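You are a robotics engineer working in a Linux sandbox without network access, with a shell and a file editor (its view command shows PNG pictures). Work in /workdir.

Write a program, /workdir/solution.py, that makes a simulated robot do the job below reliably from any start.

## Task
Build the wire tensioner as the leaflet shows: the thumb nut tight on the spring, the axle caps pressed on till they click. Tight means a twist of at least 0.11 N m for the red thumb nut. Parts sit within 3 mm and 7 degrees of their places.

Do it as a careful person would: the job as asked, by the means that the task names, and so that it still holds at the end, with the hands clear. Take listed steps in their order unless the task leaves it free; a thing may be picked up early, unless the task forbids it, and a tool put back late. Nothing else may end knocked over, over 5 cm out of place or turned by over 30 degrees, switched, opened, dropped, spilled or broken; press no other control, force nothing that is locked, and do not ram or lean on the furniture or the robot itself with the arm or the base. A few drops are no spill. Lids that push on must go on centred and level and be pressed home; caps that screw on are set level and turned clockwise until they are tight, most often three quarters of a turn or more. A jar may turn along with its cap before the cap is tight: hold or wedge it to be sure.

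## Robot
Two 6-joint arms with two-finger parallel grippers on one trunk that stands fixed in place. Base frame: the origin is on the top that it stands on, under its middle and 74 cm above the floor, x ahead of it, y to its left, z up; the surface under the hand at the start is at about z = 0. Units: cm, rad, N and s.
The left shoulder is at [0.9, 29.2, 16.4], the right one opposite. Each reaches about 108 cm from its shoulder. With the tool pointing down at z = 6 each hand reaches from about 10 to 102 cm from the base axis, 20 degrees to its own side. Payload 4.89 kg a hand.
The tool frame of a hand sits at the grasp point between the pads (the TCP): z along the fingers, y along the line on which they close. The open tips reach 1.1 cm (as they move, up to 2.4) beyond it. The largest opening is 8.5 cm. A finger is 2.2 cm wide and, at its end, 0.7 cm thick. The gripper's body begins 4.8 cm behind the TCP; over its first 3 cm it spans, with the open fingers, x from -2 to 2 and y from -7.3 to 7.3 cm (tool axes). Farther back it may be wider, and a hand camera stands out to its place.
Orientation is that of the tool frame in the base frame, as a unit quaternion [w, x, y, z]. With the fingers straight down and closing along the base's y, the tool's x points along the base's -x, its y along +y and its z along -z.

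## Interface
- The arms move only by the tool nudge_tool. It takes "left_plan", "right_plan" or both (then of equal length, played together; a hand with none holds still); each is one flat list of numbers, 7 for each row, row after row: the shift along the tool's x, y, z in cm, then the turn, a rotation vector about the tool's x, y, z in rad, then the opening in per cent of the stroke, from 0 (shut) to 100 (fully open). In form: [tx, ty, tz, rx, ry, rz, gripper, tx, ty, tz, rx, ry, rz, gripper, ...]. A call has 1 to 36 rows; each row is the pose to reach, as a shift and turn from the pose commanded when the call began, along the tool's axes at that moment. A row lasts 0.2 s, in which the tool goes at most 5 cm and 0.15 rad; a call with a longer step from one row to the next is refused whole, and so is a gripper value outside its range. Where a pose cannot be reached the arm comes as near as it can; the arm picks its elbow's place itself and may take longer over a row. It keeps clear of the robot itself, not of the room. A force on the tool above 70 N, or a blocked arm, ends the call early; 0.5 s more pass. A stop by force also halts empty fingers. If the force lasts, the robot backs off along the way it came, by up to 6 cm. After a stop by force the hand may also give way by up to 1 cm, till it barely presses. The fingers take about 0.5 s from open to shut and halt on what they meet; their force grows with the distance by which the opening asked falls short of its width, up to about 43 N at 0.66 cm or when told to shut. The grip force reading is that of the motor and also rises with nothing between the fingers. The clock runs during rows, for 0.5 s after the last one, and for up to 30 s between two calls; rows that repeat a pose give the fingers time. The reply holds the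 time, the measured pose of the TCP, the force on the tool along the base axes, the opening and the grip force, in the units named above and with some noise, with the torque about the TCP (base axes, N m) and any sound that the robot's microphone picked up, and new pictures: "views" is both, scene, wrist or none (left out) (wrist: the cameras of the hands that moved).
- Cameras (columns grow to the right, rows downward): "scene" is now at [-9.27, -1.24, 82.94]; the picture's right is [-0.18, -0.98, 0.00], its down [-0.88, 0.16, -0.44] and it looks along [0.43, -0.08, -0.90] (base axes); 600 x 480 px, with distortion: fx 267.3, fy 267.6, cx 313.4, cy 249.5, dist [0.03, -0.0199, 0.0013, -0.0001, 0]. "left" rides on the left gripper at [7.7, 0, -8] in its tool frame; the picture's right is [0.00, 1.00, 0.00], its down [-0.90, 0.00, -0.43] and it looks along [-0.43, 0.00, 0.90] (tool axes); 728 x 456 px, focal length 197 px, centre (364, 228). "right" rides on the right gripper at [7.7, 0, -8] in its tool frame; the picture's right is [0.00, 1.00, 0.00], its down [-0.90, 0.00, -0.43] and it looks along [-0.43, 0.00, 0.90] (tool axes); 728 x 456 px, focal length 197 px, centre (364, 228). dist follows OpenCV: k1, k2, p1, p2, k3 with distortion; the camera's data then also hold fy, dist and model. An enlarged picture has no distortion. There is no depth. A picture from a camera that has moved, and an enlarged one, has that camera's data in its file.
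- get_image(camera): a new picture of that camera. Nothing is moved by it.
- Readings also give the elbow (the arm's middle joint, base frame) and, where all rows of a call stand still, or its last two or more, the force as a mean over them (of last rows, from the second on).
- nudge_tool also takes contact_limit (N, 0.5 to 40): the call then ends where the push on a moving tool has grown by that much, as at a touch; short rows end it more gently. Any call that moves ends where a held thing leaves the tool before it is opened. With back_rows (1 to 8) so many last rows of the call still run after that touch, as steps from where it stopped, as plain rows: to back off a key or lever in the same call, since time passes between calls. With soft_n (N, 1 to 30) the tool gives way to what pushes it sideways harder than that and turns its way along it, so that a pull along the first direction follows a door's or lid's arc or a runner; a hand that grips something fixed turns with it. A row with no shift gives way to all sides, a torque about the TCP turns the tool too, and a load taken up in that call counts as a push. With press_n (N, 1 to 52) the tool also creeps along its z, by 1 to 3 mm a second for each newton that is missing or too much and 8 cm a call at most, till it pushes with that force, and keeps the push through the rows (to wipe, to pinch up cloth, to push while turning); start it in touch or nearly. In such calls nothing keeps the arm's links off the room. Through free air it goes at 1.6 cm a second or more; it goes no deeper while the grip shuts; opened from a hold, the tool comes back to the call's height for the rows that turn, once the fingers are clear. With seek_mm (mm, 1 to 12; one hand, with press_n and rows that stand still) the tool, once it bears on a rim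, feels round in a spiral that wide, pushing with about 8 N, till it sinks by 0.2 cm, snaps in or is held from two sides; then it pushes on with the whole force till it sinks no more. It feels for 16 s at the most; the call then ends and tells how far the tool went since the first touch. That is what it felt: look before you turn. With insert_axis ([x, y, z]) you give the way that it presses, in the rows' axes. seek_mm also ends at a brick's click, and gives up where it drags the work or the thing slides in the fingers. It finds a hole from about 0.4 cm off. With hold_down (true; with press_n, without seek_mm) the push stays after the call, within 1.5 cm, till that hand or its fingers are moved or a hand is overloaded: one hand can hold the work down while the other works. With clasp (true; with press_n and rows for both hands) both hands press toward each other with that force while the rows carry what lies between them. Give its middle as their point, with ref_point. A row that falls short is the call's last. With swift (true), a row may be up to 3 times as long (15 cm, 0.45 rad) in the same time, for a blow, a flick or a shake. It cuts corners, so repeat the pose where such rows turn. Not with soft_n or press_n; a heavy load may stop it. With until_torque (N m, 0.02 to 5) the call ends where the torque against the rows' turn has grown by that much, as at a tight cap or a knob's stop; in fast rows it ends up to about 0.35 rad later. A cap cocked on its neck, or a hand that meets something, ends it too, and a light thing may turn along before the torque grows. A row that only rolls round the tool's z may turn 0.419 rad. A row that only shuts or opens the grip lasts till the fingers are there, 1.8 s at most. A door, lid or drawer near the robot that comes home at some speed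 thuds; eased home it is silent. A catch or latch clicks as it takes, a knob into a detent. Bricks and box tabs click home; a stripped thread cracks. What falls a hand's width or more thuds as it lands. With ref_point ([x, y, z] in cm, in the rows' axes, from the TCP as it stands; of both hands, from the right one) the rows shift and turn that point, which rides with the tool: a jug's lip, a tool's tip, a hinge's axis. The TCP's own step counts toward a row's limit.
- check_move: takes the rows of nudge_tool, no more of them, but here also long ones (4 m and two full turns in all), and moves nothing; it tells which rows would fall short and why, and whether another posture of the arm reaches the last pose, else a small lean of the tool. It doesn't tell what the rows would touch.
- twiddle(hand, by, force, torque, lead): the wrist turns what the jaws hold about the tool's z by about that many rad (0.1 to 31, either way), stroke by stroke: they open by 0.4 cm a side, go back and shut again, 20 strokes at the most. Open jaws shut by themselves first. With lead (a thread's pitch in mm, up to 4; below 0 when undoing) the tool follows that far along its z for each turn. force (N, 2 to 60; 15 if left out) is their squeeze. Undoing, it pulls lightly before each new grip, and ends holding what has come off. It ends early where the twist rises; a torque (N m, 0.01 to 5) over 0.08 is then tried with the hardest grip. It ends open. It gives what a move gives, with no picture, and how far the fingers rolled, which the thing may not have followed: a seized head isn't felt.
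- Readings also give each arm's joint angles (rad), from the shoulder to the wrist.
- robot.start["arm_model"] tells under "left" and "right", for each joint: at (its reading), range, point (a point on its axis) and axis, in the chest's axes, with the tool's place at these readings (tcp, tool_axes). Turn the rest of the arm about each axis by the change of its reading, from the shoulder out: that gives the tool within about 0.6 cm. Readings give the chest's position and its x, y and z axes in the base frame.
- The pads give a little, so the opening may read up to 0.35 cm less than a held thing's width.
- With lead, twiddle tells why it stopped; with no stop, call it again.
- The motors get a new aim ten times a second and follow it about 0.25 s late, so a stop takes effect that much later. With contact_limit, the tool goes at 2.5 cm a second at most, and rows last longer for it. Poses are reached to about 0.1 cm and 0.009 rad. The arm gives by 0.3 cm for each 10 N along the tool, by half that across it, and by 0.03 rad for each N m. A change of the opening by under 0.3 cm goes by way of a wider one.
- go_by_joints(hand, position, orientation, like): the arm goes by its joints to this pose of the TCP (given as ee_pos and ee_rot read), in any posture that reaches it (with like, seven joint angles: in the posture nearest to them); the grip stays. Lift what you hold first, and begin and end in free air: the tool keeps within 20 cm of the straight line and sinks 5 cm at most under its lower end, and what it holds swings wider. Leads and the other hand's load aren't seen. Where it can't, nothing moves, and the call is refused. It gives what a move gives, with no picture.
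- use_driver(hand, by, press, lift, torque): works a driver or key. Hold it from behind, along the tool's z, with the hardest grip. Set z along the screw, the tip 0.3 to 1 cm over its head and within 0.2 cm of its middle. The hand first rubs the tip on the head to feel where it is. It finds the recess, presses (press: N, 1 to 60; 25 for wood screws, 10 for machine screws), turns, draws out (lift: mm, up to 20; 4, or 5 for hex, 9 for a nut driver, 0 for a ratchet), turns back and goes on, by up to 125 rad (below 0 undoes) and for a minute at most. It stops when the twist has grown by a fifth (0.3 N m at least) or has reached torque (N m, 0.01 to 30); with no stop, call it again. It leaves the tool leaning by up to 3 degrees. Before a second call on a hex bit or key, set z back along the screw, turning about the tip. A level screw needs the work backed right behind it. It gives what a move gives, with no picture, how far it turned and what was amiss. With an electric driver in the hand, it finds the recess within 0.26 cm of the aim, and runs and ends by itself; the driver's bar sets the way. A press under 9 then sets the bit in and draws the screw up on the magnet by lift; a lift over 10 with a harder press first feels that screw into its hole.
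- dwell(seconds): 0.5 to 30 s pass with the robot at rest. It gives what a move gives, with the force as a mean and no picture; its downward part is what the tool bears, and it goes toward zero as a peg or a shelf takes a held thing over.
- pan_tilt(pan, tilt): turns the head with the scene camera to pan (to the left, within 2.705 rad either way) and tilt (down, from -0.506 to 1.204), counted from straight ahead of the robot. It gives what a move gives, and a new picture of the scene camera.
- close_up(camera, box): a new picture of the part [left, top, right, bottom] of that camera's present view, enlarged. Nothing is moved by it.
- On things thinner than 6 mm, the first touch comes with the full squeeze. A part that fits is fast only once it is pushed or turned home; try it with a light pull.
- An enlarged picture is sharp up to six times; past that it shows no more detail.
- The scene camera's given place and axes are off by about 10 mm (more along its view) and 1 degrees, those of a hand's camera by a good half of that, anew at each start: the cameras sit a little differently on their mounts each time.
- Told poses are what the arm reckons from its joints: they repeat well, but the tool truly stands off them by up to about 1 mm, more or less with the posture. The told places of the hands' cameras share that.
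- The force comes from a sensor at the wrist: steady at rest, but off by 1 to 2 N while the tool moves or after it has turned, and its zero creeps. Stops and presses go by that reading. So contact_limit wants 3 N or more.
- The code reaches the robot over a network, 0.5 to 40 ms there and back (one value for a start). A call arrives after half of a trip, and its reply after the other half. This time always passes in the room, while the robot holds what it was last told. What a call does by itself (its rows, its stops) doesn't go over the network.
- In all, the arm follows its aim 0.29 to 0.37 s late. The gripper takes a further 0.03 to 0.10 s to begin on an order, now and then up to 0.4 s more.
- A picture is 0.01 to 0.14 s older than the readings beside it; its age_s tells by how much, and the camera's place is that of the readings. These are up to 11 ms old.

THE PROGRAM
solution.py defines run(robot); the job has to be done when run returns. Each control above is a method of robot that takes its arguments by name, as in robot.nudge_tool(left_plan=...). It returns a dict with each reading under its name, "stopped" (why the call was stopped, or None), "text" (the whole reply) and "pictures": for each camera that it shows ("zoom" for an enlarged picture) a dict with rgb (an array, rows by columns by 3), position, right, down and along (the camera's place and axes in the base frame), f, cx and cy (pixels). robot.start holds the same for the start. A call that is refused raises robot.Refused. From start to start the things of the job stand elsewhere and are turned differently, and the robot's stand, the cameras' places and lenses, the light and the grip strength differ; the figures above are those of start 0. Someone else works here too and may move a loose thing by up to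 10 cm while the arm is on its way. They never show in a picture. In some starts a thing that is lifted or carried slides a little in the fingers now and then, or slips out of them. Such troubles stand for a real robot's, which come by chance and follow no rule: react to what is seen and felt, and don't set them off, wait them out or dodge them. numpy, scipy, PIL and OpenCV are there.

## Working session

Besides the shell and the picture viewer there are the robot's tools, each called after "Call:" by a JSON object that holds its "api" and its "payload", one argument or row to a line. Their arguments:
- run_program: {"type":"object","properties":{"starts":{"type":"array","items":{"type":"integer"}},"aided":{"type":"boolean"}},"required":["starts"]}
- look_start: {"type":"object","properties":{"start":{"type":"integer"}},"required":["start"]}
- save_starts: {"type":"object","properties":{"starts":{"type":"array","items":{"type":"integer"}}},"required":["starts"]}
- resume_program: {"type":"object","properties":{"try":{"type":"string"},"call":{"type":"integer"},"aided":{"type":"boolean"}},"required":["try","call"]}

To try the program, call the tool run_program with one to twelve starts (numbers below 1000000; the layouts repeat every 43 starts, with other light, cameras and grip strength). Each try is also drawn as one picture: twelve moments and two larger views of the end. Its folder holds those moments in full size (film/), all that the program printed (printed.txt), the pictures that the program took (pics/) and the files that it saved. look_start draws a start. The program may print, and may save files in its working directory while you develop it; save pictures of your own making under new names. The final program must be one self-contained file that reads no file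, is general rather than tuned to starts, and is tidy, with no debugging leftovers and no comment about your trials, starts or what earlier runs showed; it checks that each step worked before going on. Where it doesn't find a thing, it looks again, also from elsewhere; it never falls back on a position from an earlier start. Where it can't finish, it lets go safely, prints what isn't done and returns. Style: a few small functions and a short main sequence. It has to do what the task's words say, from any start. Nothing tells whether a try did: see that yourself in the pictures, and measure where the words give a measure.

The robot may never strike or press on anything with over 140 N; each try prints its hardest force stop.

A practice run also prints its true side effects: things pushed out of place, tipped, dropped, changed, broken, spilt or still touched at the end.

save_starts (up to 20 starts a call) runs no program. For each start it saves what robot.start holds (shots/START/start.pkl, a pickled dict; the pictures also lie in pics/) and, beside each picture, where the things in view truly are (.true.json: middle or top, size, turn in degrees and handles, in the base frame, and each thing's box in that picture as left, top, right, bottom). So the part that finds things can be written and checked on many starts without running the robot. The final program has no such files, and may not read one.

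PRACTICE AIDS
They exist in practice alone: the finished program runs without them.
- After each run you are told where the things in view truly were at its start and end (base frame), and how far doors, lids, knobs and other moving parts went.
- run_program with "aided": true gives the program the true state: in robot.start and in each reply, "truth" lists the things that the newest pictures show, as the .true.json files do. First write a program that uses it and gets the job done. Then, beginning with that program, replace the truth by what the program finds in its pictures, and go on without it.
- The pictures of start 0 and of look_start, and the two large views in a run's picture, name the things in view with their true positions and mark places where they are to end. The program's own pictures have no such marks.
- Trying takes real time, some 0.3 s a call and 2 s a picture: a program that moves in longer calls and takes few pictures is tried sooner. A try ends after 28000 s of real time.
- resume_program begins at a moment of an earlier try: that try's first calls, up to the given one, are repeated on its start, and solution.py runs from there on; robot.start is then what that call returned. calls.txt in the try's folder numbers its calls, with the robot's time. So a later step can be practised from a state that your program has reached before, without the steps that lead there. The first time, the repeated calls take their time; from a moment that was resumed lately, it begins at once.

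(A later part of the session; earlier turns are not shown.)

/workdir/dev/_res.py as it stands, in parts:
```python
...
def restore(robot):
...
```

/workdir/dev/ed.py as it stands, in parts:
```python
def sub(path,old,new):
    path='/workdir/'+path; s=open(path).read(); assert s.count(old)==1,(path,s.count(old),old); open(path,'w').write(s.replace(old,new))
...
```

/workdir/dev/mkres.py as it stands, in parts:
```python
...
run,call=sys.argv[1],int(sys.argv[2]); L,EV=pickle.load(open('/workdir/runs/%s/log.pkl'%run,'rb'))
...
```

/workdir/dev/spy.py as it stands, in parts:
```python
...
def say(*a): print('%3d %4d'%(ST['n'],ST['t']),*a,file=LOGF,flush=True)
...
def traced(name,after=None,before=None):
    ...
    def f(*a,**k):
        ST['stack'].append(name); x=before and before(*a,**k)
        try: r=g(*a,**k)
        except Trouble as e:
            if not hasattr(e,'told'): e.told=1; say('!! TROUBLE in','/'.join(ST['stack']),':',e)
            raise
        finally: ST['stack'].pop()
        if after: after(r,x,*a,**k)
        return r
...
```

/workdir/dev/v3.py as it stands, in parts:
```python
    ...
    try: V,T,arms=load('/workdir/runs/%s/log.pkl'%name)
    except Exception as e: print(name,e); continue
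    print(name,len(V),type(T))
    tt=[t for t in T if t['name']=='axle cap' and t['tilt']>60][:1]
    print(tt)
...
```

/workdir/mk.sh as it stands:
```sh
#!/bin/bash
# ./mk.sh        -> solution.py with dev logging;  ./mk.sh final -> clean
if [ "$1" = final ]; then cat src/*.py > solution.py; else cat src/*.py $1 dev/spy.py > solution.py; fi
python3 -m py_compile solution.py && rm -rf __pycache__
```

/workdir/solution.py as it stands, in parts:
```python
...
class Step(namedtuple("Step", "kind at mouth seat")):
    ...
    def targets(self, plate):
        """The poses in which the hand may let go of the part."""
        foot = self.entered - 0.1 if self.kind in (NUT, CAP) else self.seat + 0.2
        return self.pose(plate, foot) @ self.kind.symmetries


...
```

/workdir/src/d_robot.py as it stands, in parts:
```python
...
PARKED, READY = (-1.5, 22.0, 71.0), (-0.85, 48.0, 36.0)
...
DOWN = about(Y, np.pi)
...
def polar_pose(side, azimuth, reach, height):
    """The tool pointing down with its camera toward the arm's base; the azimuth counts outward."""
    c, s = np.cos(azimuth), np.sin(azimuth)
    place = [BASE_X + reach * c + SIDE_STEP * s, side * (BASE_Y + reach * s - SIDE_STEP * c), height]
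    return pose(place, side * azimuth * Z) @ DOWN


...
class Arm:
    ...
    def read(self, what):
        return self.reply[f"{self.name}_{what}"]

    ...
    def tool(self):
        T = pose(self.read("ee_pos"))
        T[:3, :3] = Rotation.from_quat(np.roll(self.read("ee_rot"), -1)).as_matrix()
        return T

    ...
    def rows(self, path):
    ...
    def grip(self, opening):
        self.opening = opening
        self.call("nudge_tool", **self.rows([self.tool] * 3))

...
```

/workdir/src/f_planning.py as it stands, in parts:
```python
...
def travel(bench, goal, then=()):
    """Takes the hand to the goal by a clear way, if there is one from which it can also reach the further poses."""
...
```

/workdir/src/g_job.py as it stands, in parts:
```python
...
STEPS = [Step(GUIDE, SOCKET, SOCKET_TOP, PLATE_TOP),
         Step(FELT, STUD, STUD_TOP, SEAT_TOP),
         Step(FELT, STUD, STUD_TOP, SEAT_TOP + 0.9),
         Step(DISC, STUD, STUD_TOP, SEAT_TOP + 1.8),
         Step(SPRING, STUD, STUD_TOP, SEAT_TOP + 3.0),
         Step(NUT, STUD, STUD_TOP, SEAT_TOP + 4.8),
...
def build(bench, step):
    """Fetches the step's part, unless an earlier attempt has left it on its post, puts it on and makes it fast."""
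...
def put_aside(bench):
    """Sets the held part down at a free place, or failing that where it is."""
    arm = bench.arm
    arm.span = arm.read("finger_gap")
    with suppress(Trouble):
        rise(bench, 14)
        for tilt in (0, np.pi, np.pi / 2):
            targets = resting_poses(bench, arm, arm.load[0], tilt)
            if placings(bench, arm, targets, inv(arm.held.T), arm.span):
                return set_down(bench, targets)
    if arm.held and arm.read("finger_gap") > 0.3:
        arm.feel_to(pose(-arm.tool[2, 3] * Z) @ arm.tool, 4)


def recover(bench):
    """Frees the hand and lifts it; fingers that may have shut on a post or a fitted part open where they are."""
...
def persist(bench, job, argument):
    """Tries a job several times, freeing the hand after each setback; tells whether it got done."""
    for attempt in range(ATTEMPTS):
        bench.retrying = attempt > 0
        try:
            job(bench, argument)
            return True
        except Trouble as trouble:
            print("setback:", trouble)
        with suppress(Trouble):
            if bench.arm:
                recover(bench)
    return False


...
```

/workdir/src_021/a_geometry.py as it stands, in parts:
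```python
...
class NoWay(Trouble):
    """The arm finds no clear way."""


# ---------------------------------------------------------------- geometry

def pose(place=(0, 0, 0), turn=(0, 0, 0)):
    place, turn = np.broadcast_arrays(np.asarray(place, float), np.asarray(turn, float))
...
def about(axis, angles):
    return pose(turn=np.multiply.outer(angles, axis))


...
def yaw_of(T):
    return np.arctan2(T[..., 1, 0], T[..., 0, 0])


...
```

Call:
{"api": "run_program", "payload": {
  "starts": [77,78,76,74,63,86,90,102],
  "aided": true
}}

```text
start 77: the program ran to its end; ended at 744 s after 394 calls; force stops 0; side effects: none; picture: runs/032_start77/film.png
truly, at the start (base frame, cm): felt pad middle [37.5, 24.3, 1.3], turned 120.0 degrees; felt pad middle [19.7, 33.8, 0.5], turned -135.0 degrees; pressure disc middle [8.4, 4.8, 0.6], turned 167.0 degrees; brake spring middle [32.5, 36.3, 0.9], turned 41.0 degrees; large wire pulley middle [25.3, -36.9, 0.6], turned 176.0 degrees; small wire pulley middle [13.3, -10.1, 0.6], turned -42.0 degrees; wire guide middle [26.7, -12.7, 2.6], turned 8.0 degrees; red thumb nut middle [15.4, 4.5, 0.7], turned 107.0 degrees; axle cap middle [26.3, -19.7, 1.6], turned 42.0 degrees; axle cap middle [10.9, -20.9, 0.8], turned 112.0 degrees; tensioner leaflet middle [53.4, 0.5, 13.3], turned -93.0 degrees; grease tin middle [66.0, -51.0, 3.0], turned -78.0 degrees; flux tin middle [59.0, -59.0, 1.8], turned -78.0 degrees; tensioner plate middle [27.0, -1.0, 4.1], turned -90.0 degrees
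truly, at the end (base frame, cm): felt pad middle [28.4, 2.0, 2.6], turned 115.0 degrees; felt pad middle [28.4, 2.0, 3.5], turned -154.0 degrees; pressure disc middle [28.5, 2.0, 4.6], turned -167.0 degrees; brake spring middle [28.4, 2.1, 6.1], turned 28.0 degrees; large wire pulley middle [25.2, -3.2, 3.0], turned -157.0 degrees; small wire pulley middle [29.3, -6.6, 3.0], turned -45.0 degrees; wire guide middle [24.7, 5.6, 3.4], turned 90.0 degrees; red thumb nut middle [28.4, 2.0, 7.6], turned 60.0 degrees; axle cap middle [29.2, -6.6, 4.5], turned 47.0 degrees; axle cap middle [25.2, -3.2, 4.5], turned 142.0 degrees; tensioner plate middle [27.0, -1.0, 4.1], turned -90.0 degrees; tensioner leaflet middle [53.4, 0.5, 13.3], turned -93.0 degrees; pulley board middle [27.0, -22.5, 1.1], turned -90.0 degrees; brake board middle [29.5, 19.2, 0.8], turned -85.0 degrees
the wire tensioner is built

start 78: the program ran to its end; ended at 813 s after 469 calls; force stops 0; side effects: none; picture: runs/032_start78/film.png
truly, at the start (base frame, cm): felt pad middle [26.6, 24.8, 1.3], turned 89.0 degrees; felt pad middle [12.7, 15.8, 0.5], turned 42.0 degrees; pressure disc middle [10.2, 8.3, 0.6], turned 166.0 degrees; brake spring middle [33.2, 42.2, 0.9], turned -132.0 degrees; large wire pulley middle [10.0, 0.9, 0.6], turned 131.0 degrees; small wire pulley middle [18.4, -18.6, 1.4], turned 109.0 degrees; wire guide middle [22.8, -15.3, 2.6], turned 86.0 degrees; red thumb nut middle [36.3, 16.0, 0.7], turned -12.0 degrees; axle cap middle [26.2, -7.7, 1.6], turned -12.0 degrees; axle cap middle [25.7, -28.9, 0.8], turned 92.0 degrees; tensioner leaflet middle [51.9, 7.5, 13.3], turned -85.0 degrees; varnish tin middle [64.0, 62.0, 6.0], turned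 -78.0 degrees; brake board middle [28.0, 29.1, 0.8], turned -91.0 degrees; pulley board middle [26.5, -14.7, 1.1], turned -87.0 degrees; grease tin middle [66.0, -41.0, 3.0], turned -78.0 degrees
truly, at the end (base frame, cm): felt pad middle [28.5, 12.0, 2.6], turned 87.0 degrees; felt pad middle [28.5, 12.0, 3.5], turned 42.0 degrees; pressure disc middle [28.4, 12.1, 4.6], turned 147.0 degrees; brake spring middle [28.5, 12.0, 6.1], turned -147.0 degrees; large wire pulley middle [25.2, 6.8, 3.0], turned 46.0 degrees; small wire pulley middle [29.3, 3.4, 3.0], turned 70.0 degrees; wire guide middle [24.6, 15.6, 3.4], turned 91.0 degrees; red thumb nut middle [28.4, 12.0, 7.6], turned -31.0 degrees; axle cap middle [25.2, 6.8, 4.5], turned 7.0 degrees; axle cap middle [29.2, 3.4, 4.5], turned 122.0 degrees; tensioner plate middle [27.0, 9.0, 4.1], turned -90.0 degrees; pulley board middle [26.5, -14.7, 1.1], turned -87.0 degrees; tensioner leaflet middle [51.9, 7.5, 13.3], turned -85.0 degrees
setback: the left arm did not get there: stopped in row 11 (left hand): the held thing left the tool; the commanded pose is now the measured one
the wire tensioner is built

start 76: the program ran to its end; ended at 997 s after 537 calls; force stops 0; side effects: none; picture: runs/032_start76/film.png
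truly, at the start (base frame, cm): felt pad middle [12.1, 23.0, 0.5], turned 67.0 degrees; felt pad middle [13.8, 5.9, 0.5], turned -51.0 degrees; pressure disc middle [36.1, 5.9, 0.6], turned 172.0 degrees; brake spring middle [24.7, 32.9, 1.7], turned -33.0 degrees; large wire pulley middle [42.5, -24.5, 0.6], turned 83.0 degrees; small wire pulley middle [23.4, -9.7, 1.4], turned 148.0 degrees; wire guide middle [34.3, -19.0, 2.6], turned -115.0 degrees; axle cap middle [9.5, 10.9, 0.8], turned -54.0 degrees; axle cap middle [22.1, -23.1, 0.7], turned 178.0 degrees; tensioner leaflet middle [51.5, 10.0, 13.3], turned -93.0 degrees; varnish tin middle [64.0, 62.0, 6.0], turned -78.0 degrees; grease tin middle [66.0, -41.0, 3.0], turned -78.0 degrees; flux tin middle [59.0, -49.0, 1.8], turned -78.0 degrees; brake board middle [27.6, 31.6, 0.8], turned -91.0 degrees
truly, at the end (base frame, cm): felt pad middle [28.2, 12.1, 2.6], turned 80.0 degrees; felt pad middle [28.2, 12.0, 3.5], turned -55.0 degrees; pressure disc middle [28.2, 12.0, 4.6], turned 176.0 degrees; brake spring middle [28.2, 12.0, 6.1], turned -49.0 degrees; large wire pulley middle [25.1, 6.8, 3.0], turned 65.0 degrees; small wire pulley middle [29.2, 3.5, 3.0], turned 171.0 degrees; wire guide middle [24.4, 15.6, 3.4], turned -89.0 degrees; red thumb nut middle [28.2, 12.1, 7.6], turned -137.0 degrees; axle cap middle [25.1, 6.8, 4.5], turned -76.0 degrees; axle cap middle [29.2, 3.5, 4.5], turned -177.0 degrees; pulley board middle [28.5, -12.2, 1.1], turned -92.0 degrees; tensioner plate middle [26.9, 9.0, 4.1], turned -89.0 degrees; tensioner leaflet middle [51.5, 10.0, 13.3], turned -93.0 degrees
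setback: the felt pad has been moved
setback: the right arm did not get there: stopped in row 8 (right hand): the held thing left the tool; the commanded pose is now the measured one
the wire tensioner is built

start 74: the program ran to its end; ended at 817 s after 413 calls; force stops 0; side effects: none; picture: runs/032_start74/film.png
truly, at the start (base frame, cm): felt pad middle [9.5, 12.0, 0.5], turned 73.0 degrees; felt pad middle [14.4, 26.7, 0.5], turned -113.0 degrees; pressure disc middle [14.9, -16.3, 0.6], turned 96.0 degrees; brake spring middle [27.3, 3.9, 0.7], turned 0.0 degrees; large wire pulley middle [42.2, -34.3, 0.6], turned -57.0 degrees; wire guide middle [1.2, -17.2, 1.8], turned 18.0 degrees; red thumb nut middle [33.0, 31.7, 0.7], turned 20.0 degrees; axle cap middle [8.5, -21.9, 0.8], turned -2.0 degrees; tensioner leaflet middle [53.8, -5.8, 13.3], turned -87.0 degrees; flux tin middle [59.0, -64.0, 1.8], turned -78.0 degrees; grease tin middle [66.0, -56.0, 3.0], turned -78.0 degrees; tensioner plate middle [27.0, -6.0, 4.1], turned -90.0 degrees; brake board middle [27.0, 15.5, 0.8], turned -90.0 degrees; pulley board middle [29.0, -26.1, 1.1], turned -94.0 degrees
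truly, at the end (base frame, cm): felt pad middle [28.2, -2.8, 3.5], turned 45.0 degrees; felt pad middle [28.1, -2.8, 2.6], turned -140.0 degrees; pressure disc middle [28.2, -2.8, 4.6], turned 116.0 degrees; brake spring middle [28.2, -2.9, 6.1], turned -3.0 degrees; large wire pulley middle [25.1, -8.0, 3.0], turned -18.0 degrees; small wire pulley middle [29.2, -11.4, 3.0], turned 11.0 degrees; wire guide middle [24.3, 0.7, 3.4], turned 92.0 degrees; red thumb nut middle [28.2, -2.8, 7.6], turned -56.0 degrees; axle cap middle [25.1, -8.1, 4.5], turned 27.0 degrees; axle cap middle [29.2, -11.4, 4.5], turned -180.0 degrees; tensioner plate middle [26.9, -5.8, 4.1], turned -89.0 degrees; tensioner leaflet middle [53.8, -5.8, 13.3], turned -87.0 degrees; brake board middle [27.0, 15.5, 0.8], turned -90.0 degrees; pulley board middle [29.0, -26.1, 1.1], turned -94.0 degrees
the wire tensioner is built

start 63: the program ran to its end; ended at 896 s after 451 calls; force stops 0; side effects: none; picture: runs/032_start63/film.png
truly, at the start (base frame, cm): felt pad middle [19.0, 35.2, 0.5], turned 86.0 degrees; felt pad middle [-7.3, 27.3, 0.5], turned -18.0 degrees; pressure disc middle [26.9, 36.4, 0.6], turned 133.0 degrees; brake spring middle [-1.8, 7.6, 0.9], turned 175.0 degrees; large wire pulley middle [7.9, -22.7, 1.1], turned -106.0 degrees; small wire pulley middle [22.6, -34.1, 1.0], turned 83.0 degrees; wire guide middle [20.0, -13.9, 2.6], turned 56.0 degrees; red thumb nut middle [11.3, 19.2, 1.5], turned -95.0 degrees; axle cap middle [30.6, -34.3, 0.8], turned 150.0 degrees; axle cap middle [26.8, -7.5, 0.8], turned 144.0 degrees; tensioner leaflet middle [43.4, -1.9, 13.3], turned -95.0 degrees; grease tin middle [56.0, -51.0, 3.0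], turned -78.0 degrees; varnish tin middle [54.0, 52.0, 6.0], turned -78.0 degrees
truly, at the end (base frame, cm): felt pad middle [18.5, 1.9, 2.6], turned 71.0 degrees; pressure disc middle [18.5, 1.9, 4.6], turned 125.0 degrees; large wire pulley middle [15.2, -3.3, 3.0], turned -102.0 degrees; small wire pulley middle [19.1, -6.7, 3.0], turned 105.0 degrees; wire guide middle [14.7, 5.5, 3.4], turned 89.0 degrees; red thumb nut middle [18.4, 1.9, 7.6], turned -154.0 degrees; axle cap middle [15.2, -3.3, 4.5], turned 156.0 degrees; axle cap middle [19.2, -6.7, 4.5], turned 135.0 degrees; tensioner leaflet middle [43.4, -1.9, 13.3], turned -95.0 degrees; tensioner plate middle [17.0, -1.1, 4.1], turned -91.0 degrees; pulley board middle [17.8, -23.5, 1.1], turned -80.0 degrees; brake board middle [18.8, 19.4, 0.8], turned -90.0 degrees
the wire tensioner is built

start 86: the program ran to its end; ended at 778 s after 417 calls; force stops 0; side effects: none; picture: runs/032_start86/film.png
truly, at the start (base frame, cm): felt pad middle [25.3, 31.4, 1.3], turned -178.0 degrees; felt pad middle [14.8, 30.5, 0.9], turned 4.0 degrees; pressure disc middle [48.1, 27.8, 0.6], turned -47.0 degrees; brake spring middle [38.2, 2.9, 0.9], turned 117.0 degrees; large wire pulley middle [16.5, -27.9, 1.2], turned 49.0 degrees; small wire pulley middle [21.8, -16.5, 1.4], turned 126.0 degrees; wire guide middle [27.7, -21.6, 2.6], turned 92.0 degrees; red thumb nut middle [16.9, 4.6, 0.7], turned 128.0 degrees; tensioner leaflet middle [53.1, -2.6, 13.3], turned -97.0 degrees; grease tin middle [66.0, -51.0, 3.0], turned -78.0 degrees; flux tin middle [59.0, -59.0, 1.8], turned -78.0 degrees; pulley board middle [25.9, -20.8, 1.1], turned -91.0 degrees; varnish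 tin middle [64.0, 52.0, 6.0], turned -78.0 degrees
truly, at the end (base frame, cm): felt pad middle [28.4, 2.0, 3.5], turned 168.0 degrees; felt pad middle [28.4, 2.0, 2.6], turned -26.0 degrees; pressure disc middle [28.4, 2.0, 4.6], turned -93.0 degrees; brake spring middle [28.3, 2.0, 6.1], turned 106.0 degrees; large wire pulley middle [25.2, -3.2, 3.0], turned 109.0 degrees; small wire pulley middle [29.2, -6.6, 3.0], turned 48.0 degrees; wire guide middle [24.6, 5.6, 3.4], turned 90.0 degrees; red thumb nut middle [28.4, 2.1, 7.6], turned 98.0 degrees; axle cap middle [25.2, -3.2, 4.5], turned 94.0 degrees; axle cap middle [29.2, -6.5, 4.5], turned -17.0 degrees; tensioner plate middle [27.0, -1.0, 4.1], turned -90.0 degrees; tensioner leaflet middle [53.1, -2.6, 13.3], turned -97.0 degrees; pulley board middle [25.9, -20.8, 1.1], turned -91.0 degrees; brake board middle [25.3, 21.9, 0.8], turned -86.0 degrees
the wire tensioner is built

start 90: the program ran to its end; ended at 812 s after 425 calls; force stops 0; side effects: none; picture: runs/032_start90/film.png
truly, at the start (base frame, cm): felt pad middle [11.3, -1.4, 0.5], turned 175.0 degrees; felt pad middle [-0.2, 21.7, 0.5], turned -173.0 degrees; pressure disc middle [9.5, 6.0, 0.6], turned 119.0 degrees; brake spring middle [24.3, 7.5, 1.7], turned 151.0 degrees; large wire pulley middle [30.8, -16.9, 1.2], turned -85.0 degrees; small wire pulley middle [7.1, -11.9, 0.6], turned 32.0 degrees; wire guide middle [18.1, -31.6, 2.6], turned -108.0 degrees; red thumb nut middle [31.0, 16.4, 1.5], turned -32.0 degrees; axle cap middle [32.0, -41.6, 0.8], turned -125.0 degrees; axle cap middle [24.8, -42.5, 0.8], turned 101.0 degrees; tensioner leaflet middle [47.6, -3.0, 13.3], turned -83.0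 degrees; tensioner plate middle [22.0, -6.0, 4.1], turned -90.0 degrees; brake board middle [23.6, 17.3, 0.8], turned -84.0 degrees; pulley board middle [22.0, -27.5, 1.1], turned -90.0 degrees
truly, at the end (base frame, cm): felt pad middle [23.4, -3.0, 3.5], turned 164.0 degrees; felt pad middle [23.3, -3.0, 2.6], turned 146.0 degrees; pressure disc middle [23.4, -3.1, 4.6], turned 86.0 degrees; large wire pulley middle [20.2, -8.2, 3.0], turned -58.0 degrees; small wire pulley middle [24.2, -11.6, 3.0], turned 16.0 degrees; wire guide middle [19.6, 0.6, 3.4], turned -90.0 degrees; red thumb nut middle [23.4, -3.0, 7.6], turned -58.0 degrees; axle cap middle [24.2, -11.6, 4.5], turned -120.0 degrees; axle cap middle [20.2, -8.2, 4.5], turned 114.0 degrees; tensioner leaflet middle [47.6, -3.0, 13.3], turned -83.0 degrees; tensioner plate middle [22.0, -6.0, 4.1], turned -90.0 degrees; brake board middle [23.6, 17.3, 0.8], turned -84.0 degrees; pulley board middle [22.0, -27.5, 1.1], turned -90.0 degrees
the wire tensioner is built

start 102: the program ran to its end; ended at 838 s after 469 calls; force stops 0; side effects: none; picture: runs/032_start102/film.png
truly, at the start (base frame, cm): felt pad middle [10.8, 17.0, 0.5], turned 39.0 degrees; felt pad middle [9.4, 24.3, 0.5], turned -92.0 degrees; brake spring middle [17.0, 2.8, 0.9], turned -96.0 degrees; large wire pulley middle [10.8, 4.0, 0.6], turned 81.0 degrees; small wire pulley middle [19.6, -9.7, 1.2], turned -80.0 degrees; wire guide middle [16.2, -26.1, 1.8], turned 49.0 degrees; red thumb nut middle [19.2, 19.8, 1.2], turned 29.0 degrees; axle cap middle [30.0, -12.8, 1.6], turned 58.0 degrees; axle cap middle [10.4, 10.4, 0.8], turned 15.0 degrees; tensioner leaflet middle [51.0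, 9.0, 13.3], turned -86.0 degrees; varnish tin middle [64.0, 62.0, 6.0], turned -78.0 degrees; brake board middle [27.0, 30.5, 0.8], turned -90.0 degrees; pulley board middle [28.6, -12.7, 1.1], turned -93.0 degrees; tensioner plate middle [27.0, 9.0, 4.1], turned -90.0 degrees
truly, at the end (base frame, cm): felt pad middle [28.3, 12.0, 3.5], turned 22.0 degrees; felt pad middle [28.3, 12.0, 2.6], turned -122.0 degrees; pressure disc middle [28.3, 12.0, 4.6], turned 52.0 degrees; brake spring middle [28.3, 11.9, 6.1], turned -98.0 degrees; large wire pulley middle [25.1, 6.7, 3.0], turned -23.0 degrees; small wire pulley middle [29.2, 3.4, 3.0], turned -107.0 degrees; wire guide middle [24.5, 15.5, 3.4], turned 90.0 degrees; red thumb nut middle [28.3, 12.0, 7.6], turned -3.0 degrees; axle cap middle [29.2, 3.4, 4.5], turned 67.0 degrees; axle cap middle [25.1, 6.8, 4.5], turned -4.0 degrees; tensioner plate middle [26.9, 9.0, 4.1], turned -90.0 degrees; tensioner leaflet middle [51.0, 9.0, 13.3], turned -86.0 degrees; pulley board middle [28.6, -12.7, 1.1], turned -93.0 degrees; brake board middle [27.0, 30.5, 0.8], turned -90.0 degrees
setback: the right arm did not get there: stopped in row 14 (right hand): the held thing left the tool; the commanded pose is now the measured one
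the wire tensioner is built
```

```bash
cd /workdir; python3 dev/sm.py 032 2>&1 | cut -c1-170 | grep -E "##|!!|nut|BAD|none|survey|SEEK|LOST|nr|chk|\(" 
```

```text
## 032_start102 469  838 END done 10 real 1358 pics 140
    205 disc 0.52 LOST 
        !!222 put_on/carry_over/travel : the right arm did not get there: stopped in row 14 (right hand): the held thing left the tool; the commanded pose is now the meas
    225 disc fNone/0.23 0.64BAD(err [-0.26  0.06  0.  ] true tilt 0 t0) 0.41 f-0.05/0.45
    298 nut 0.68 p15/l17 f0.65/0.74 f0.4/0.76 f0.1/0.76 T0.06/8 f0.1/0.72 T0.18/2
## 032_start63 451  895 END done 10 real 1562 pics 137
    182 disc 0.57 SEEK? f0.2/0.43
    209 spring 0.46 >L nr nr nr nr nr 0.47 p15/l14 f-0.2/0.52
    248 nut >R 0.67 seek f0.55/0.71 f0.35/0.70 f0.05/0.71 T0.01/8 f0.05/0.70 T0.32/2
    314 pulley survey survey >L 0.64 p0/l14 f0.05/0.68
## 032_start74 413  817 END done 10 real 1334 pics 118
    95 guide >L 0.60 SEEK? f-0.1/0.45
    250 nut 0.67 f0.7/0.71 f0.35/0.71 f0.1/0.72 T0.22/2
## 032_start76 537  997 END done 10 real 1613 pics 156
    94 guide 0.49 held0.08/0.30 held0.25/0.38 SEEK? f-0.15/0.47
        !!131 fetch/pick_up : the felt pad has been moved
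    246 spring 0.56 LOST 
        !!263 put_on/carry_over/travel : the right arm did not get there: stopped in row 8 (right hand): the held thing left the tool; the commanded pose is now the measu
    266 spring fNone/0.16 0.37BAD(err [ 0.14 -0.1   0.38] true tilt 90 t23) 0.30 ('right', 8) held0.05/0.22 p89/l14 held0.05/0.18 0.40 >L 0.41 p58/l29 plate0.38 f-0.15/0.
    340 nut 0.69 f0.65/0.77 f0.4/0.77 f0.1/0.77 T0.04/8 f0.1/0.77 T0.18/3
## 032_start77 394  743 END done 10 real 1197 pics 118
    94 guide 0.45 held0.00/0.27 SEEK? f-0.1/0.46
    239 nut 0.68 f0.65/0.77 f0.35/0.76 f0.1/0.76 T0.18/2
## 032_start78 469  812 END done 10 real 1272 pics 142
    269 nut 0.37 0.65 f0.6/0.73 f0.3/0.73 f0.05/0.74 T0.21/2
    349 pulley >L 0.63 LOST 
        !!371 put_on/carry_over/travel : the left arm did not get there: stopped in row 11 (left hand): the held thing left the tool; the commanded pose is now the measur
## 032_start86 417  777 END done 10 real 1269 pics 125
    245 nut 0.67 f0.65/0.77 f0.35/0.78 f0.1/0.78 T0.03/8 f0.05/0.73 T0.23/2
## 032_start90 425  811 END done 10 real 1260 pics 125
    245 nut 0.69 f0.65/0.74 f0.3/0.70 f0.05/0.72 T0.20/2
```

```bash
cd /workdir; for d in runs/032*; do echo $d $(grep -m1 " pick " $d/log.txt | sed 's/.*gap.,//'); done; grep -E "twiddle|twist|foot" runs/032_start63/log.txt | sed -n '/^2[6-9]/,$p' | head -12 | cut -c1-200
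```

```text
runs/032_start102 2.01, 43.0)
runs/032_start63 2.0, 42.8)
runs/032_start74 2.01, 36.6)
runs/032_start76 2.05, 26.4)
runs/032_start77 2.03, 28.5)
runs/032_start78 1.99, 37.9)
runs/032_start86 2.0, 44.2)
runs/032_start90 2.0, 23.6)
275  537   in thumb nut foot 0.55 post-part [0.   0.14 0.  ]
281  540   foot 0.55 0.71 pic 86
286  606   foot 0.35 0.70 pic 88
291  679   foot 0.05 0.71 pic 90
302  690   twist 0.01 steps 8
304  714     twiddle ['hand', 'by', 'force', 'torque', 'lead'] the twist at the wrist rose to the torque asked for [18.49, 2.03, 9.69]
307  717   foot 0.05 0.70 pic 92
312  723   twist 0.32 steps 2
363  783   in large pulley foot 0.03 post-part [-0.02 -0.03  0.  ]
367  786   foot 0.05 0.68 pic 112
389  818   in small pulley foot 0.80 post-part [-0.07  0.01  0.02]
395  825   foot 0.05 0.69 pic 120
```

```bash
cd /workdir; cat > /tmp/body.py <<'EOF'
def devrun(robot):
    bench=restore(robot); arm=bench.arm; step=STEPS[5]
    def state():
        t=robot.get_image(camera=arm.name)['truth']
        return [x['yaw'] for x in t if 'nut' in x['name']],[x['yaw'] for x in t if 'plate' in x['name']],'%.1f'%np.degrees(yaw_of(arm.tool@DOWN))
    print(state()); arm.grip(0)
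    for a in [-0.15]*6+[0.1]*16:
        st=arm.call('nudge_tool',**arm.rows([arm.tool@about(Z,a)])); print(a,arm.read('ft_torque')[2],*state(),st,re.findall('heard.*',arm.reply['text']))
    arm.grip(3.4)
    print(arm.call('twiddle',hand=arm.name,by=6,force=60,torque=1.0,lead=1),re.findall('heard.*',arm.reply['text']),state())
EOF
python3 dev/mkres.py 032_start63 312 /tmp/body.py; ./mk.sh dev/_res.py
```

```text
(no output)
```

Call:
{"api": "resume_program", "payload": {
  "try": "032_start63",
  "call": 312,
  "aided": true
}}

```text
start 63: the program ran to its end; ended at 783 s after 51 calls; force stops 0; side effects: none; picture: runs/033_start63/film.png
truly, at the start (base frame, cm): felt pad middle [19.0, 35.2, 0.5], turned 86.0 degrees; felt pad middle [-7.3, 27.3, 0.5], turned -18.0 degrees; pressure disc middle [26.9, 36.4, 0.6], turned 133.0 degrees; brake spring middle [-1.8, 7.6, 0.9], turned 175.0 degrees; large wire pulley middle [7.9, -22.7, 1.1], turned -106.0 degrees; small wire pulley middle [22.6, -34.1, 1.0], turned 83.0 degrees; wire guide middle [20.0, -13.9, 2.6], turned 56.0 degrees; red thumb nut middle [11.3, 19.2, 1.5], turned -95.0 degrees; axle cap middle [30.6, -34.3, 0.8], turned 150.0 degrees; axle cap middle [26.8, -7.5, 0.8], turned 144.0 degrees; tensioner leaflet middle [43.4, -1.9, 13.3], turned -95.0 degrees; grease tin middle [56.0, -51.0, 3.0], turned -78.0 degrees; varnish tin middle [54.0, 52.0, 6.0], turned -78.0 degrees
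truly, at the end (base frame, cm): felt pad middle [18.5, 1.9, 2.6], turned 71.0 degrees; felt pad middle [18.5, 1.9, 3.5], turned -49.0 degrees; pressure disc middle [18.5, 1.9, 4.6], turned 125.0 degrees; brake spring middle [18.5, 2.0, 6.1], turned -164.0 degrees; large wire pulley middle [7.9, -22.7, 1.1], turned -106.0 degrees; small wire pulley middle [22.6, -34.1, 1.0], turned 83.0 degrees; wire guide middle [14.7, 5.5, 3.4], turned 89.0 degrees; red thumb nut middle [18.4, 1.9, 7.6], turned -162.0 degrees; axle cap middle [26.8, -7.5, 0.8], turned 144.0 degrees; tensioner plate middle [17.0, -1.1, 4.1], turned -91.0 degrees; brake board middle [18.8, 19.4, 0.8], turned -90.0 degrees; tensioner leaflet middle [43.4, -1.9, 13.3], turned -95.0 degrees; pulley board middle [17.8, -23.5, 1.1], turned -80.0 degrees
([-154.0], [-91.0], '-78.1')
-0.15 -0.29 [-153.0] [-91.0] -70.6 None []
-0.15 -0.19 [-145.0] [-91.0] -61.8 None []
-0.15 -0.17 [-136.0] [-91.0] -53.1 None []
-0.15 -0.11 [-128.0] [-91.0] -44.7 None []
-0.15 -0.08 [-119.0] [-91.0] -35.7 None []
-0.15 -0.07 [-111.0] [-91.0] -27.1 None []
0.1 0.06 [-116.0] [-91.0] -32.5 None []
0.1 0.07 [-121.0] [-91.0] -38.3 None []
0.1 0.09 [-127.0] [-91.0] -43.9 None []
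0.1 0.15 [-132.0] [-91.0] -49.7 None []
0.1 0.09 [-137.0] [-91.0] -55.5 None []
0.1 0.21 [-142.0] [-91.0] -61.0 None []
0.1 0.24 [-146.0] [-91.0] -66.7 None []
0.1 0.28 [-150.0] [-91.0] -72.4 None []
0.1 0.31 [-154.0] [-91.0] -78.0 None []
0.1 0.29 [-156.0] [-91.0] -84.0 None []
0.1 0.19 [-156.0] [-91.0] -90.0 None []
0.1 0.09 [-156.0] [-91.0] -95.6 None []
0.1 0.19 [-156.0] [-91.0] -101.3 None []
0.1 0.23 [-156.0] [-91.0] -107.0 None []
0.1 0.18 [-157.0] [-91.0] -112.6 None []
0.1 0.11 [-157.0] [-91.0] -118.2 None []
None [] ([-162.0], [-91.0], '78.3')
```

```bash
cd /workdir; cat > /tmp/e.py <<'EOF'
from ed import *
sub('src/a_geometry.py','''    """The arm finds no clear way."""

''','''    """The arm finds no clear way."""


SETBACKS = (Trouble, ValueError, IndexError, cv2.error)  # a fit to a useless picture may fail in its arithmetic

''')
sub('src/g_job.py','''        except Trouble as trouble:
            print("setback:", trouble)
        with suppress(Trouble):
''','''        except SETBACKS as setback:
            print("setback:", setback)
        with suppress(*SETBACKS):
''')
sub('src/g_job.py','''        with suppress(Trouble):
            travel(bench, polar_pose(bench.arm.side, *READY))
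''','''        with suppress(*SETBACKS):
            travel(bench, polar_pose(bench.arm.side, *READY))
''')
sub('src/g_job.py','''        with suppress(Trouble):
            put_aside(bench)
''','''        with suppress(*SETBACKS):
            put_aside(bench)
''')
sub('dev/spy.py','''        except Trouble as e:
            if not hasattr(e,'told'): e.told=1; say('!! TROUBLE in','/'.join(ST['stack']),':',e)
''','''        except Exception as e:
            if not hasattr(e,'told'): e.told=1; say('!! TROUBLE in','/'.join(ST['stack']),':',e,'' if isinstance(e,Trouble) else traceback.format_exc())
''')
EOF
PYTHONPATH=/workdir/dev python3 /tmp/e.py
cat > /tmp/body.py <<'EOF'
def devrun(robot):
    bench=restore(robot); arm=bench.arm; arm.span=3.4
    print('gap',arm.read('finger_gap'),arm.read('ee_pos'))
    recover(bench); print('after recover',arm.read('finger_gap'),arm.read('ee_pos'))
    bench.retrying=True
    build(bench,STEPS[2]); print('done',len(bench.done))
EOF
python3 dev/mkres.py 024_start28 167 /tmp/body.py; ./mk.sh dev/_res.py
```

```text
(no output)
```

Call:
{"api": "resume_program", "payload": {
  "try": "024_start28",
  "call": 167,
  "aided": true
}}

```text
start 28: the program ran to its end; ended at 333 s after 27 calls; force stops 0; side effects: none; picture: runs/034_start28/film.png
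truly, at the start (base frame, cm): felt pad middle [17.6, 27.2, 1.3], turned 153.0 degrees; felt pad middle [7.1, 6.3, 0.5], turned 125.0 degrees; pressure disc middle [31.9, 27.5, 1.1], turned -177.0 degrees; brake spring middle [23.3, 33.9, 1.7], turned -48.0 degrees; large wire pulley middle [31.5, 15.8, 0.6], turned -11.0 degrees; small wire pulley middle [7.2, 13.8, 0.6], turned -168.0 degrees; wire guide middle [14.8, -0.1, 2.6], turned 107.0 degrees; red thumb nut middle [35.4, 41.6, 0.7], turned -49.0 degrees; axle cap middle [29.5, -23.0, 0.8], turned -161.0 degrees; axle cap middle [12.9, 13.4, 0.8], turned -41.0 degrees; tensioner leaflet middle [46.9, 16.6, 13.3], turned -95.0 degrees; tensioner plate middle [22.0, 14.0, 4.1], turned -90.0 degrees; pulley board middle [20.9, -9.7, 1.1], turned -88.0 degrees; brake board middle [22.0, 35.5, 0.8], turned -90.0 degrees
truly, at the end (base frame, cm): felt pad middle [23.5, 17.1, 2.7], turned 145.0 degrees; felt pad middle [23.4, 17.2, 3.6], turned 75.0 degrees; pressure disc middle [31.9, 27.5, 1.1], turned -177.0 degrees; brake spring middle [23.3, 33.9, 1.7], turned -48.0 degrees; large wire pulley middle [31.5, 15.8, 0.6], turned -11.0 degrees; small wire pulley middle [7.2, 13.8, 0.6], turned -168.0 degrees; wire guide middle [19.7, 20.7, 3.4], turned 90.0 degrees; red thumb nut middle [35.4, 41.6, 0.7], turned -49.0 degrees; axle cap middle [12.9, 13.4, 0.8], turned -41.0 degrees; tensioner plate middle [22.1, 14.2, 4.1], turned -90.0 degrees; brake board middle [22.0, 35.5, 0.8], turned -90.0 degrees; tensioner leaflet middle [46.9, 16.6, 13.3], turned -95.0 degrees; pulley board middle [20.9, -9.7, 1.1], turned -88.0 degrees
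gap 1.77 [23.49, 16.57, 7.7]
after recover 2.73 [23.48, 16.89, 12.94]
done 3
```

```bash
cd /workdir; ./mk.sh final; wc -l solution.py; awk 'length>120{print FILENAME": "FNR": "length}' solution.py; grep -n -i -E "truth|debug|pickle|open\(|trial|run 0|start [0-9]|TODO" solution.py; python3 - <<'EOF'
import ast,re,collections
src=open('solution.py').read(); t=ast.parse(src)
names=collections.Counter(re.findall(r'[A-Za-z_]\w*',src))
defs=set()
for n in ast.walk(t):
    if isinstance(n,(ast.FunctionDef,ast.ClassDef)): defs.add(n.name)
for n in t.body:
    if isinstance(n,ast.Assign):
        for x in ast.walk(n.targets[0]):
            if isinstance(x,ast.Name): defs.add(x.id)
    if isinstance(n,(ast.Import,ast.ImportFrom)):
        for a in n.names: defs.add(a.asname or a.name)
print('unused',[d for d in defs if names[d]<2])
L=sorted(((n.end_lineno-n.lineno+1,n.name) for n in ast.walk(t) if isinstance(n,ast.FunctionDef)),reverse=True); print(len(L),L[:8])
for f in ast.walk(t):
    if isinstance(f,ast.FunctionDef):
        st={x.id for x in ast.walk(f) if isinstance(x,ast.Name) and isinstance(x.ctx,ast.Store)}|{a.arg for a in f.args.args}
        ld={x.id for x in ast.walk(f) if isinstance(x,ast.Name) and isinstance(x.ctx,ast.Load)}
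        if st-ld-{'_','self'}: print(f.name,st-ld-{'_','self'})
EOF
grep -n "#" solution.py | cut -c1-170; python3 - <<'EOF'
import re
s=open('/workdir/solution.py').read()
print([ (m.start(),s[m.end():m.end()+40]) for m in re.finditer(r'[^\n]\n\n?(?=# -----)|\n\n\n\n',s)])
EOF
```

```text
1739 solution.py
unused ['run']
176 [(26, 'pick_up'), (24, '__init__'), (23, 'refine'), (21, 'put_on'), (19, 'holds'), (19, 'find_parts'), (19, 'clear_routes'), (19, '__init__')]
29:SETBACKS = (Trouble, ValueError, IndexError, cv2.error)  # a fit to a useless picture may fail in its arithmetic
32:# ---------------------------------------------------------------- geometry
140:# ---------------------------------------------------------------- fitting shapes to pictures
316:# ---------------------------------------------------------------- the things of the job
330:LEAFLET_BERTH = box(45, 13, 7, 31, (0, 5.2)).moved(LEAFLET_FOOT)  # the arms give the light sheet more room
379:# ---------------------------------------------------------------- the robot's body
387:FOLDING = [(41.5, 54.0), (33.0, 64.5)]  # reach and height on the way up with the elbow over the base, off the walls
395:GUARDS = [cylinder(diameter, 0, high, (BASE_X, side * BASE_Y))  # the robot keeps its open hand out of these
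511:        self.clicked = False  # whether a cap has been heard to click on, and not to pop off again
512:        self.mount = np.eye(4)  # how the camera sits off its told place
513:        self.near_error = 0.0  # how far along the tool's x the camera misplaces what is between the fingers
514:        self.missed = []  # tool poses that it has lately failed to get to
515:        self.table = self.plate = None  # the table's colour and the plate's pose, as this arm sees them
516:        self.held, self.span = None, 0  # the part between the fingers, in the tool frame, and its width
517:        self.glimpse = None  # the latest view of that part
634:# ---------------------------------------------------------------- finding things
888:# ---------------------------------------------------------------- planning moves and grasps
891:# Counted from the plate: the walls, and the far corners of the table, where things stand that are no part of the job.
906:        self.last_seen = None  # where the part now wanted last was
907:        self.tried = Counter()  # how often each way of fetching it has been tried
1154:# ---------------------------------------------------------------- the steps of the leaflet
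1183:TIGHT, FIRM = 0.13, 0.18  # N m: the least twist that passes for the nut, and the twist aimed at
1188:# ---------------------------------------------------------------- looking round
1398:# ---------------------------------------------------------------- handling the parts
[(4554, '# --------------------------------------'), (16944, '# --------------------------------------'), (42520, '# --------------------------------------')]
```

```bash
cd /workdir; python3 - <<'EOF'
import glob,re
for n,f in enumerate(sorted(glob.glob('src/*.py'))):
    s=open(f).read().strip('\n')+'\n'
    s=re.sub(r'\n+(# -{20})',r'\n\n\n\1',s)
    open(f,'w').write(('\n\n' if n else '')+s)
EOF
./mk.sh final; rm -rf src_035; cp -r src src_035; sed -n 130,146p solution.py; (for i in $(seq 200); do ps -eo rss,args --sort=-rss | head -20 | awk '{printf "%d ", $1/1024}'; free -m | awk '/Mem/{print "| avail",$7}'; sleep 10; done > /tmp/mem.txt 2>&1 &)
```

```text
        return np.zeros(len(points), bool)
    frames, half = np.array([s.T for s in solids]), np.array([s.half for s in solids])[..., None] - 0.01
    turned = np.swapaxes(frames[:, :3, :3], 1, 2)
    start, way = turned @ (points.T - frames[:, :3, 3:]), turned @ (eye - points).T + 1e-9
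    middle, spread = -start / way, np.abs(half / way)
    enter, leave = np.maximum((middle - spread).max(1), 0), np.minimum((middle + spread).min(1), 1)
    nearest = np.clip(-(start * way)[:, :2].sum(1) / (way[:, :2] ** 2).sum(1), enter, leave)
    aside = np.hypot(start[:, 0] + nearest * way[:, 0], start[:, 1] + nearest * way[:, 1])
    return ((enter < leave) & ((aside < half[:, 0]) | [[not s.is_round] for s in solids])).any(0)


# ---------------------------------------------------------------- fitting shapes to pictures

class View:
    """A picture of a hand camera, with the camera's pose."""

    def __init__(self, picture, arm):
```

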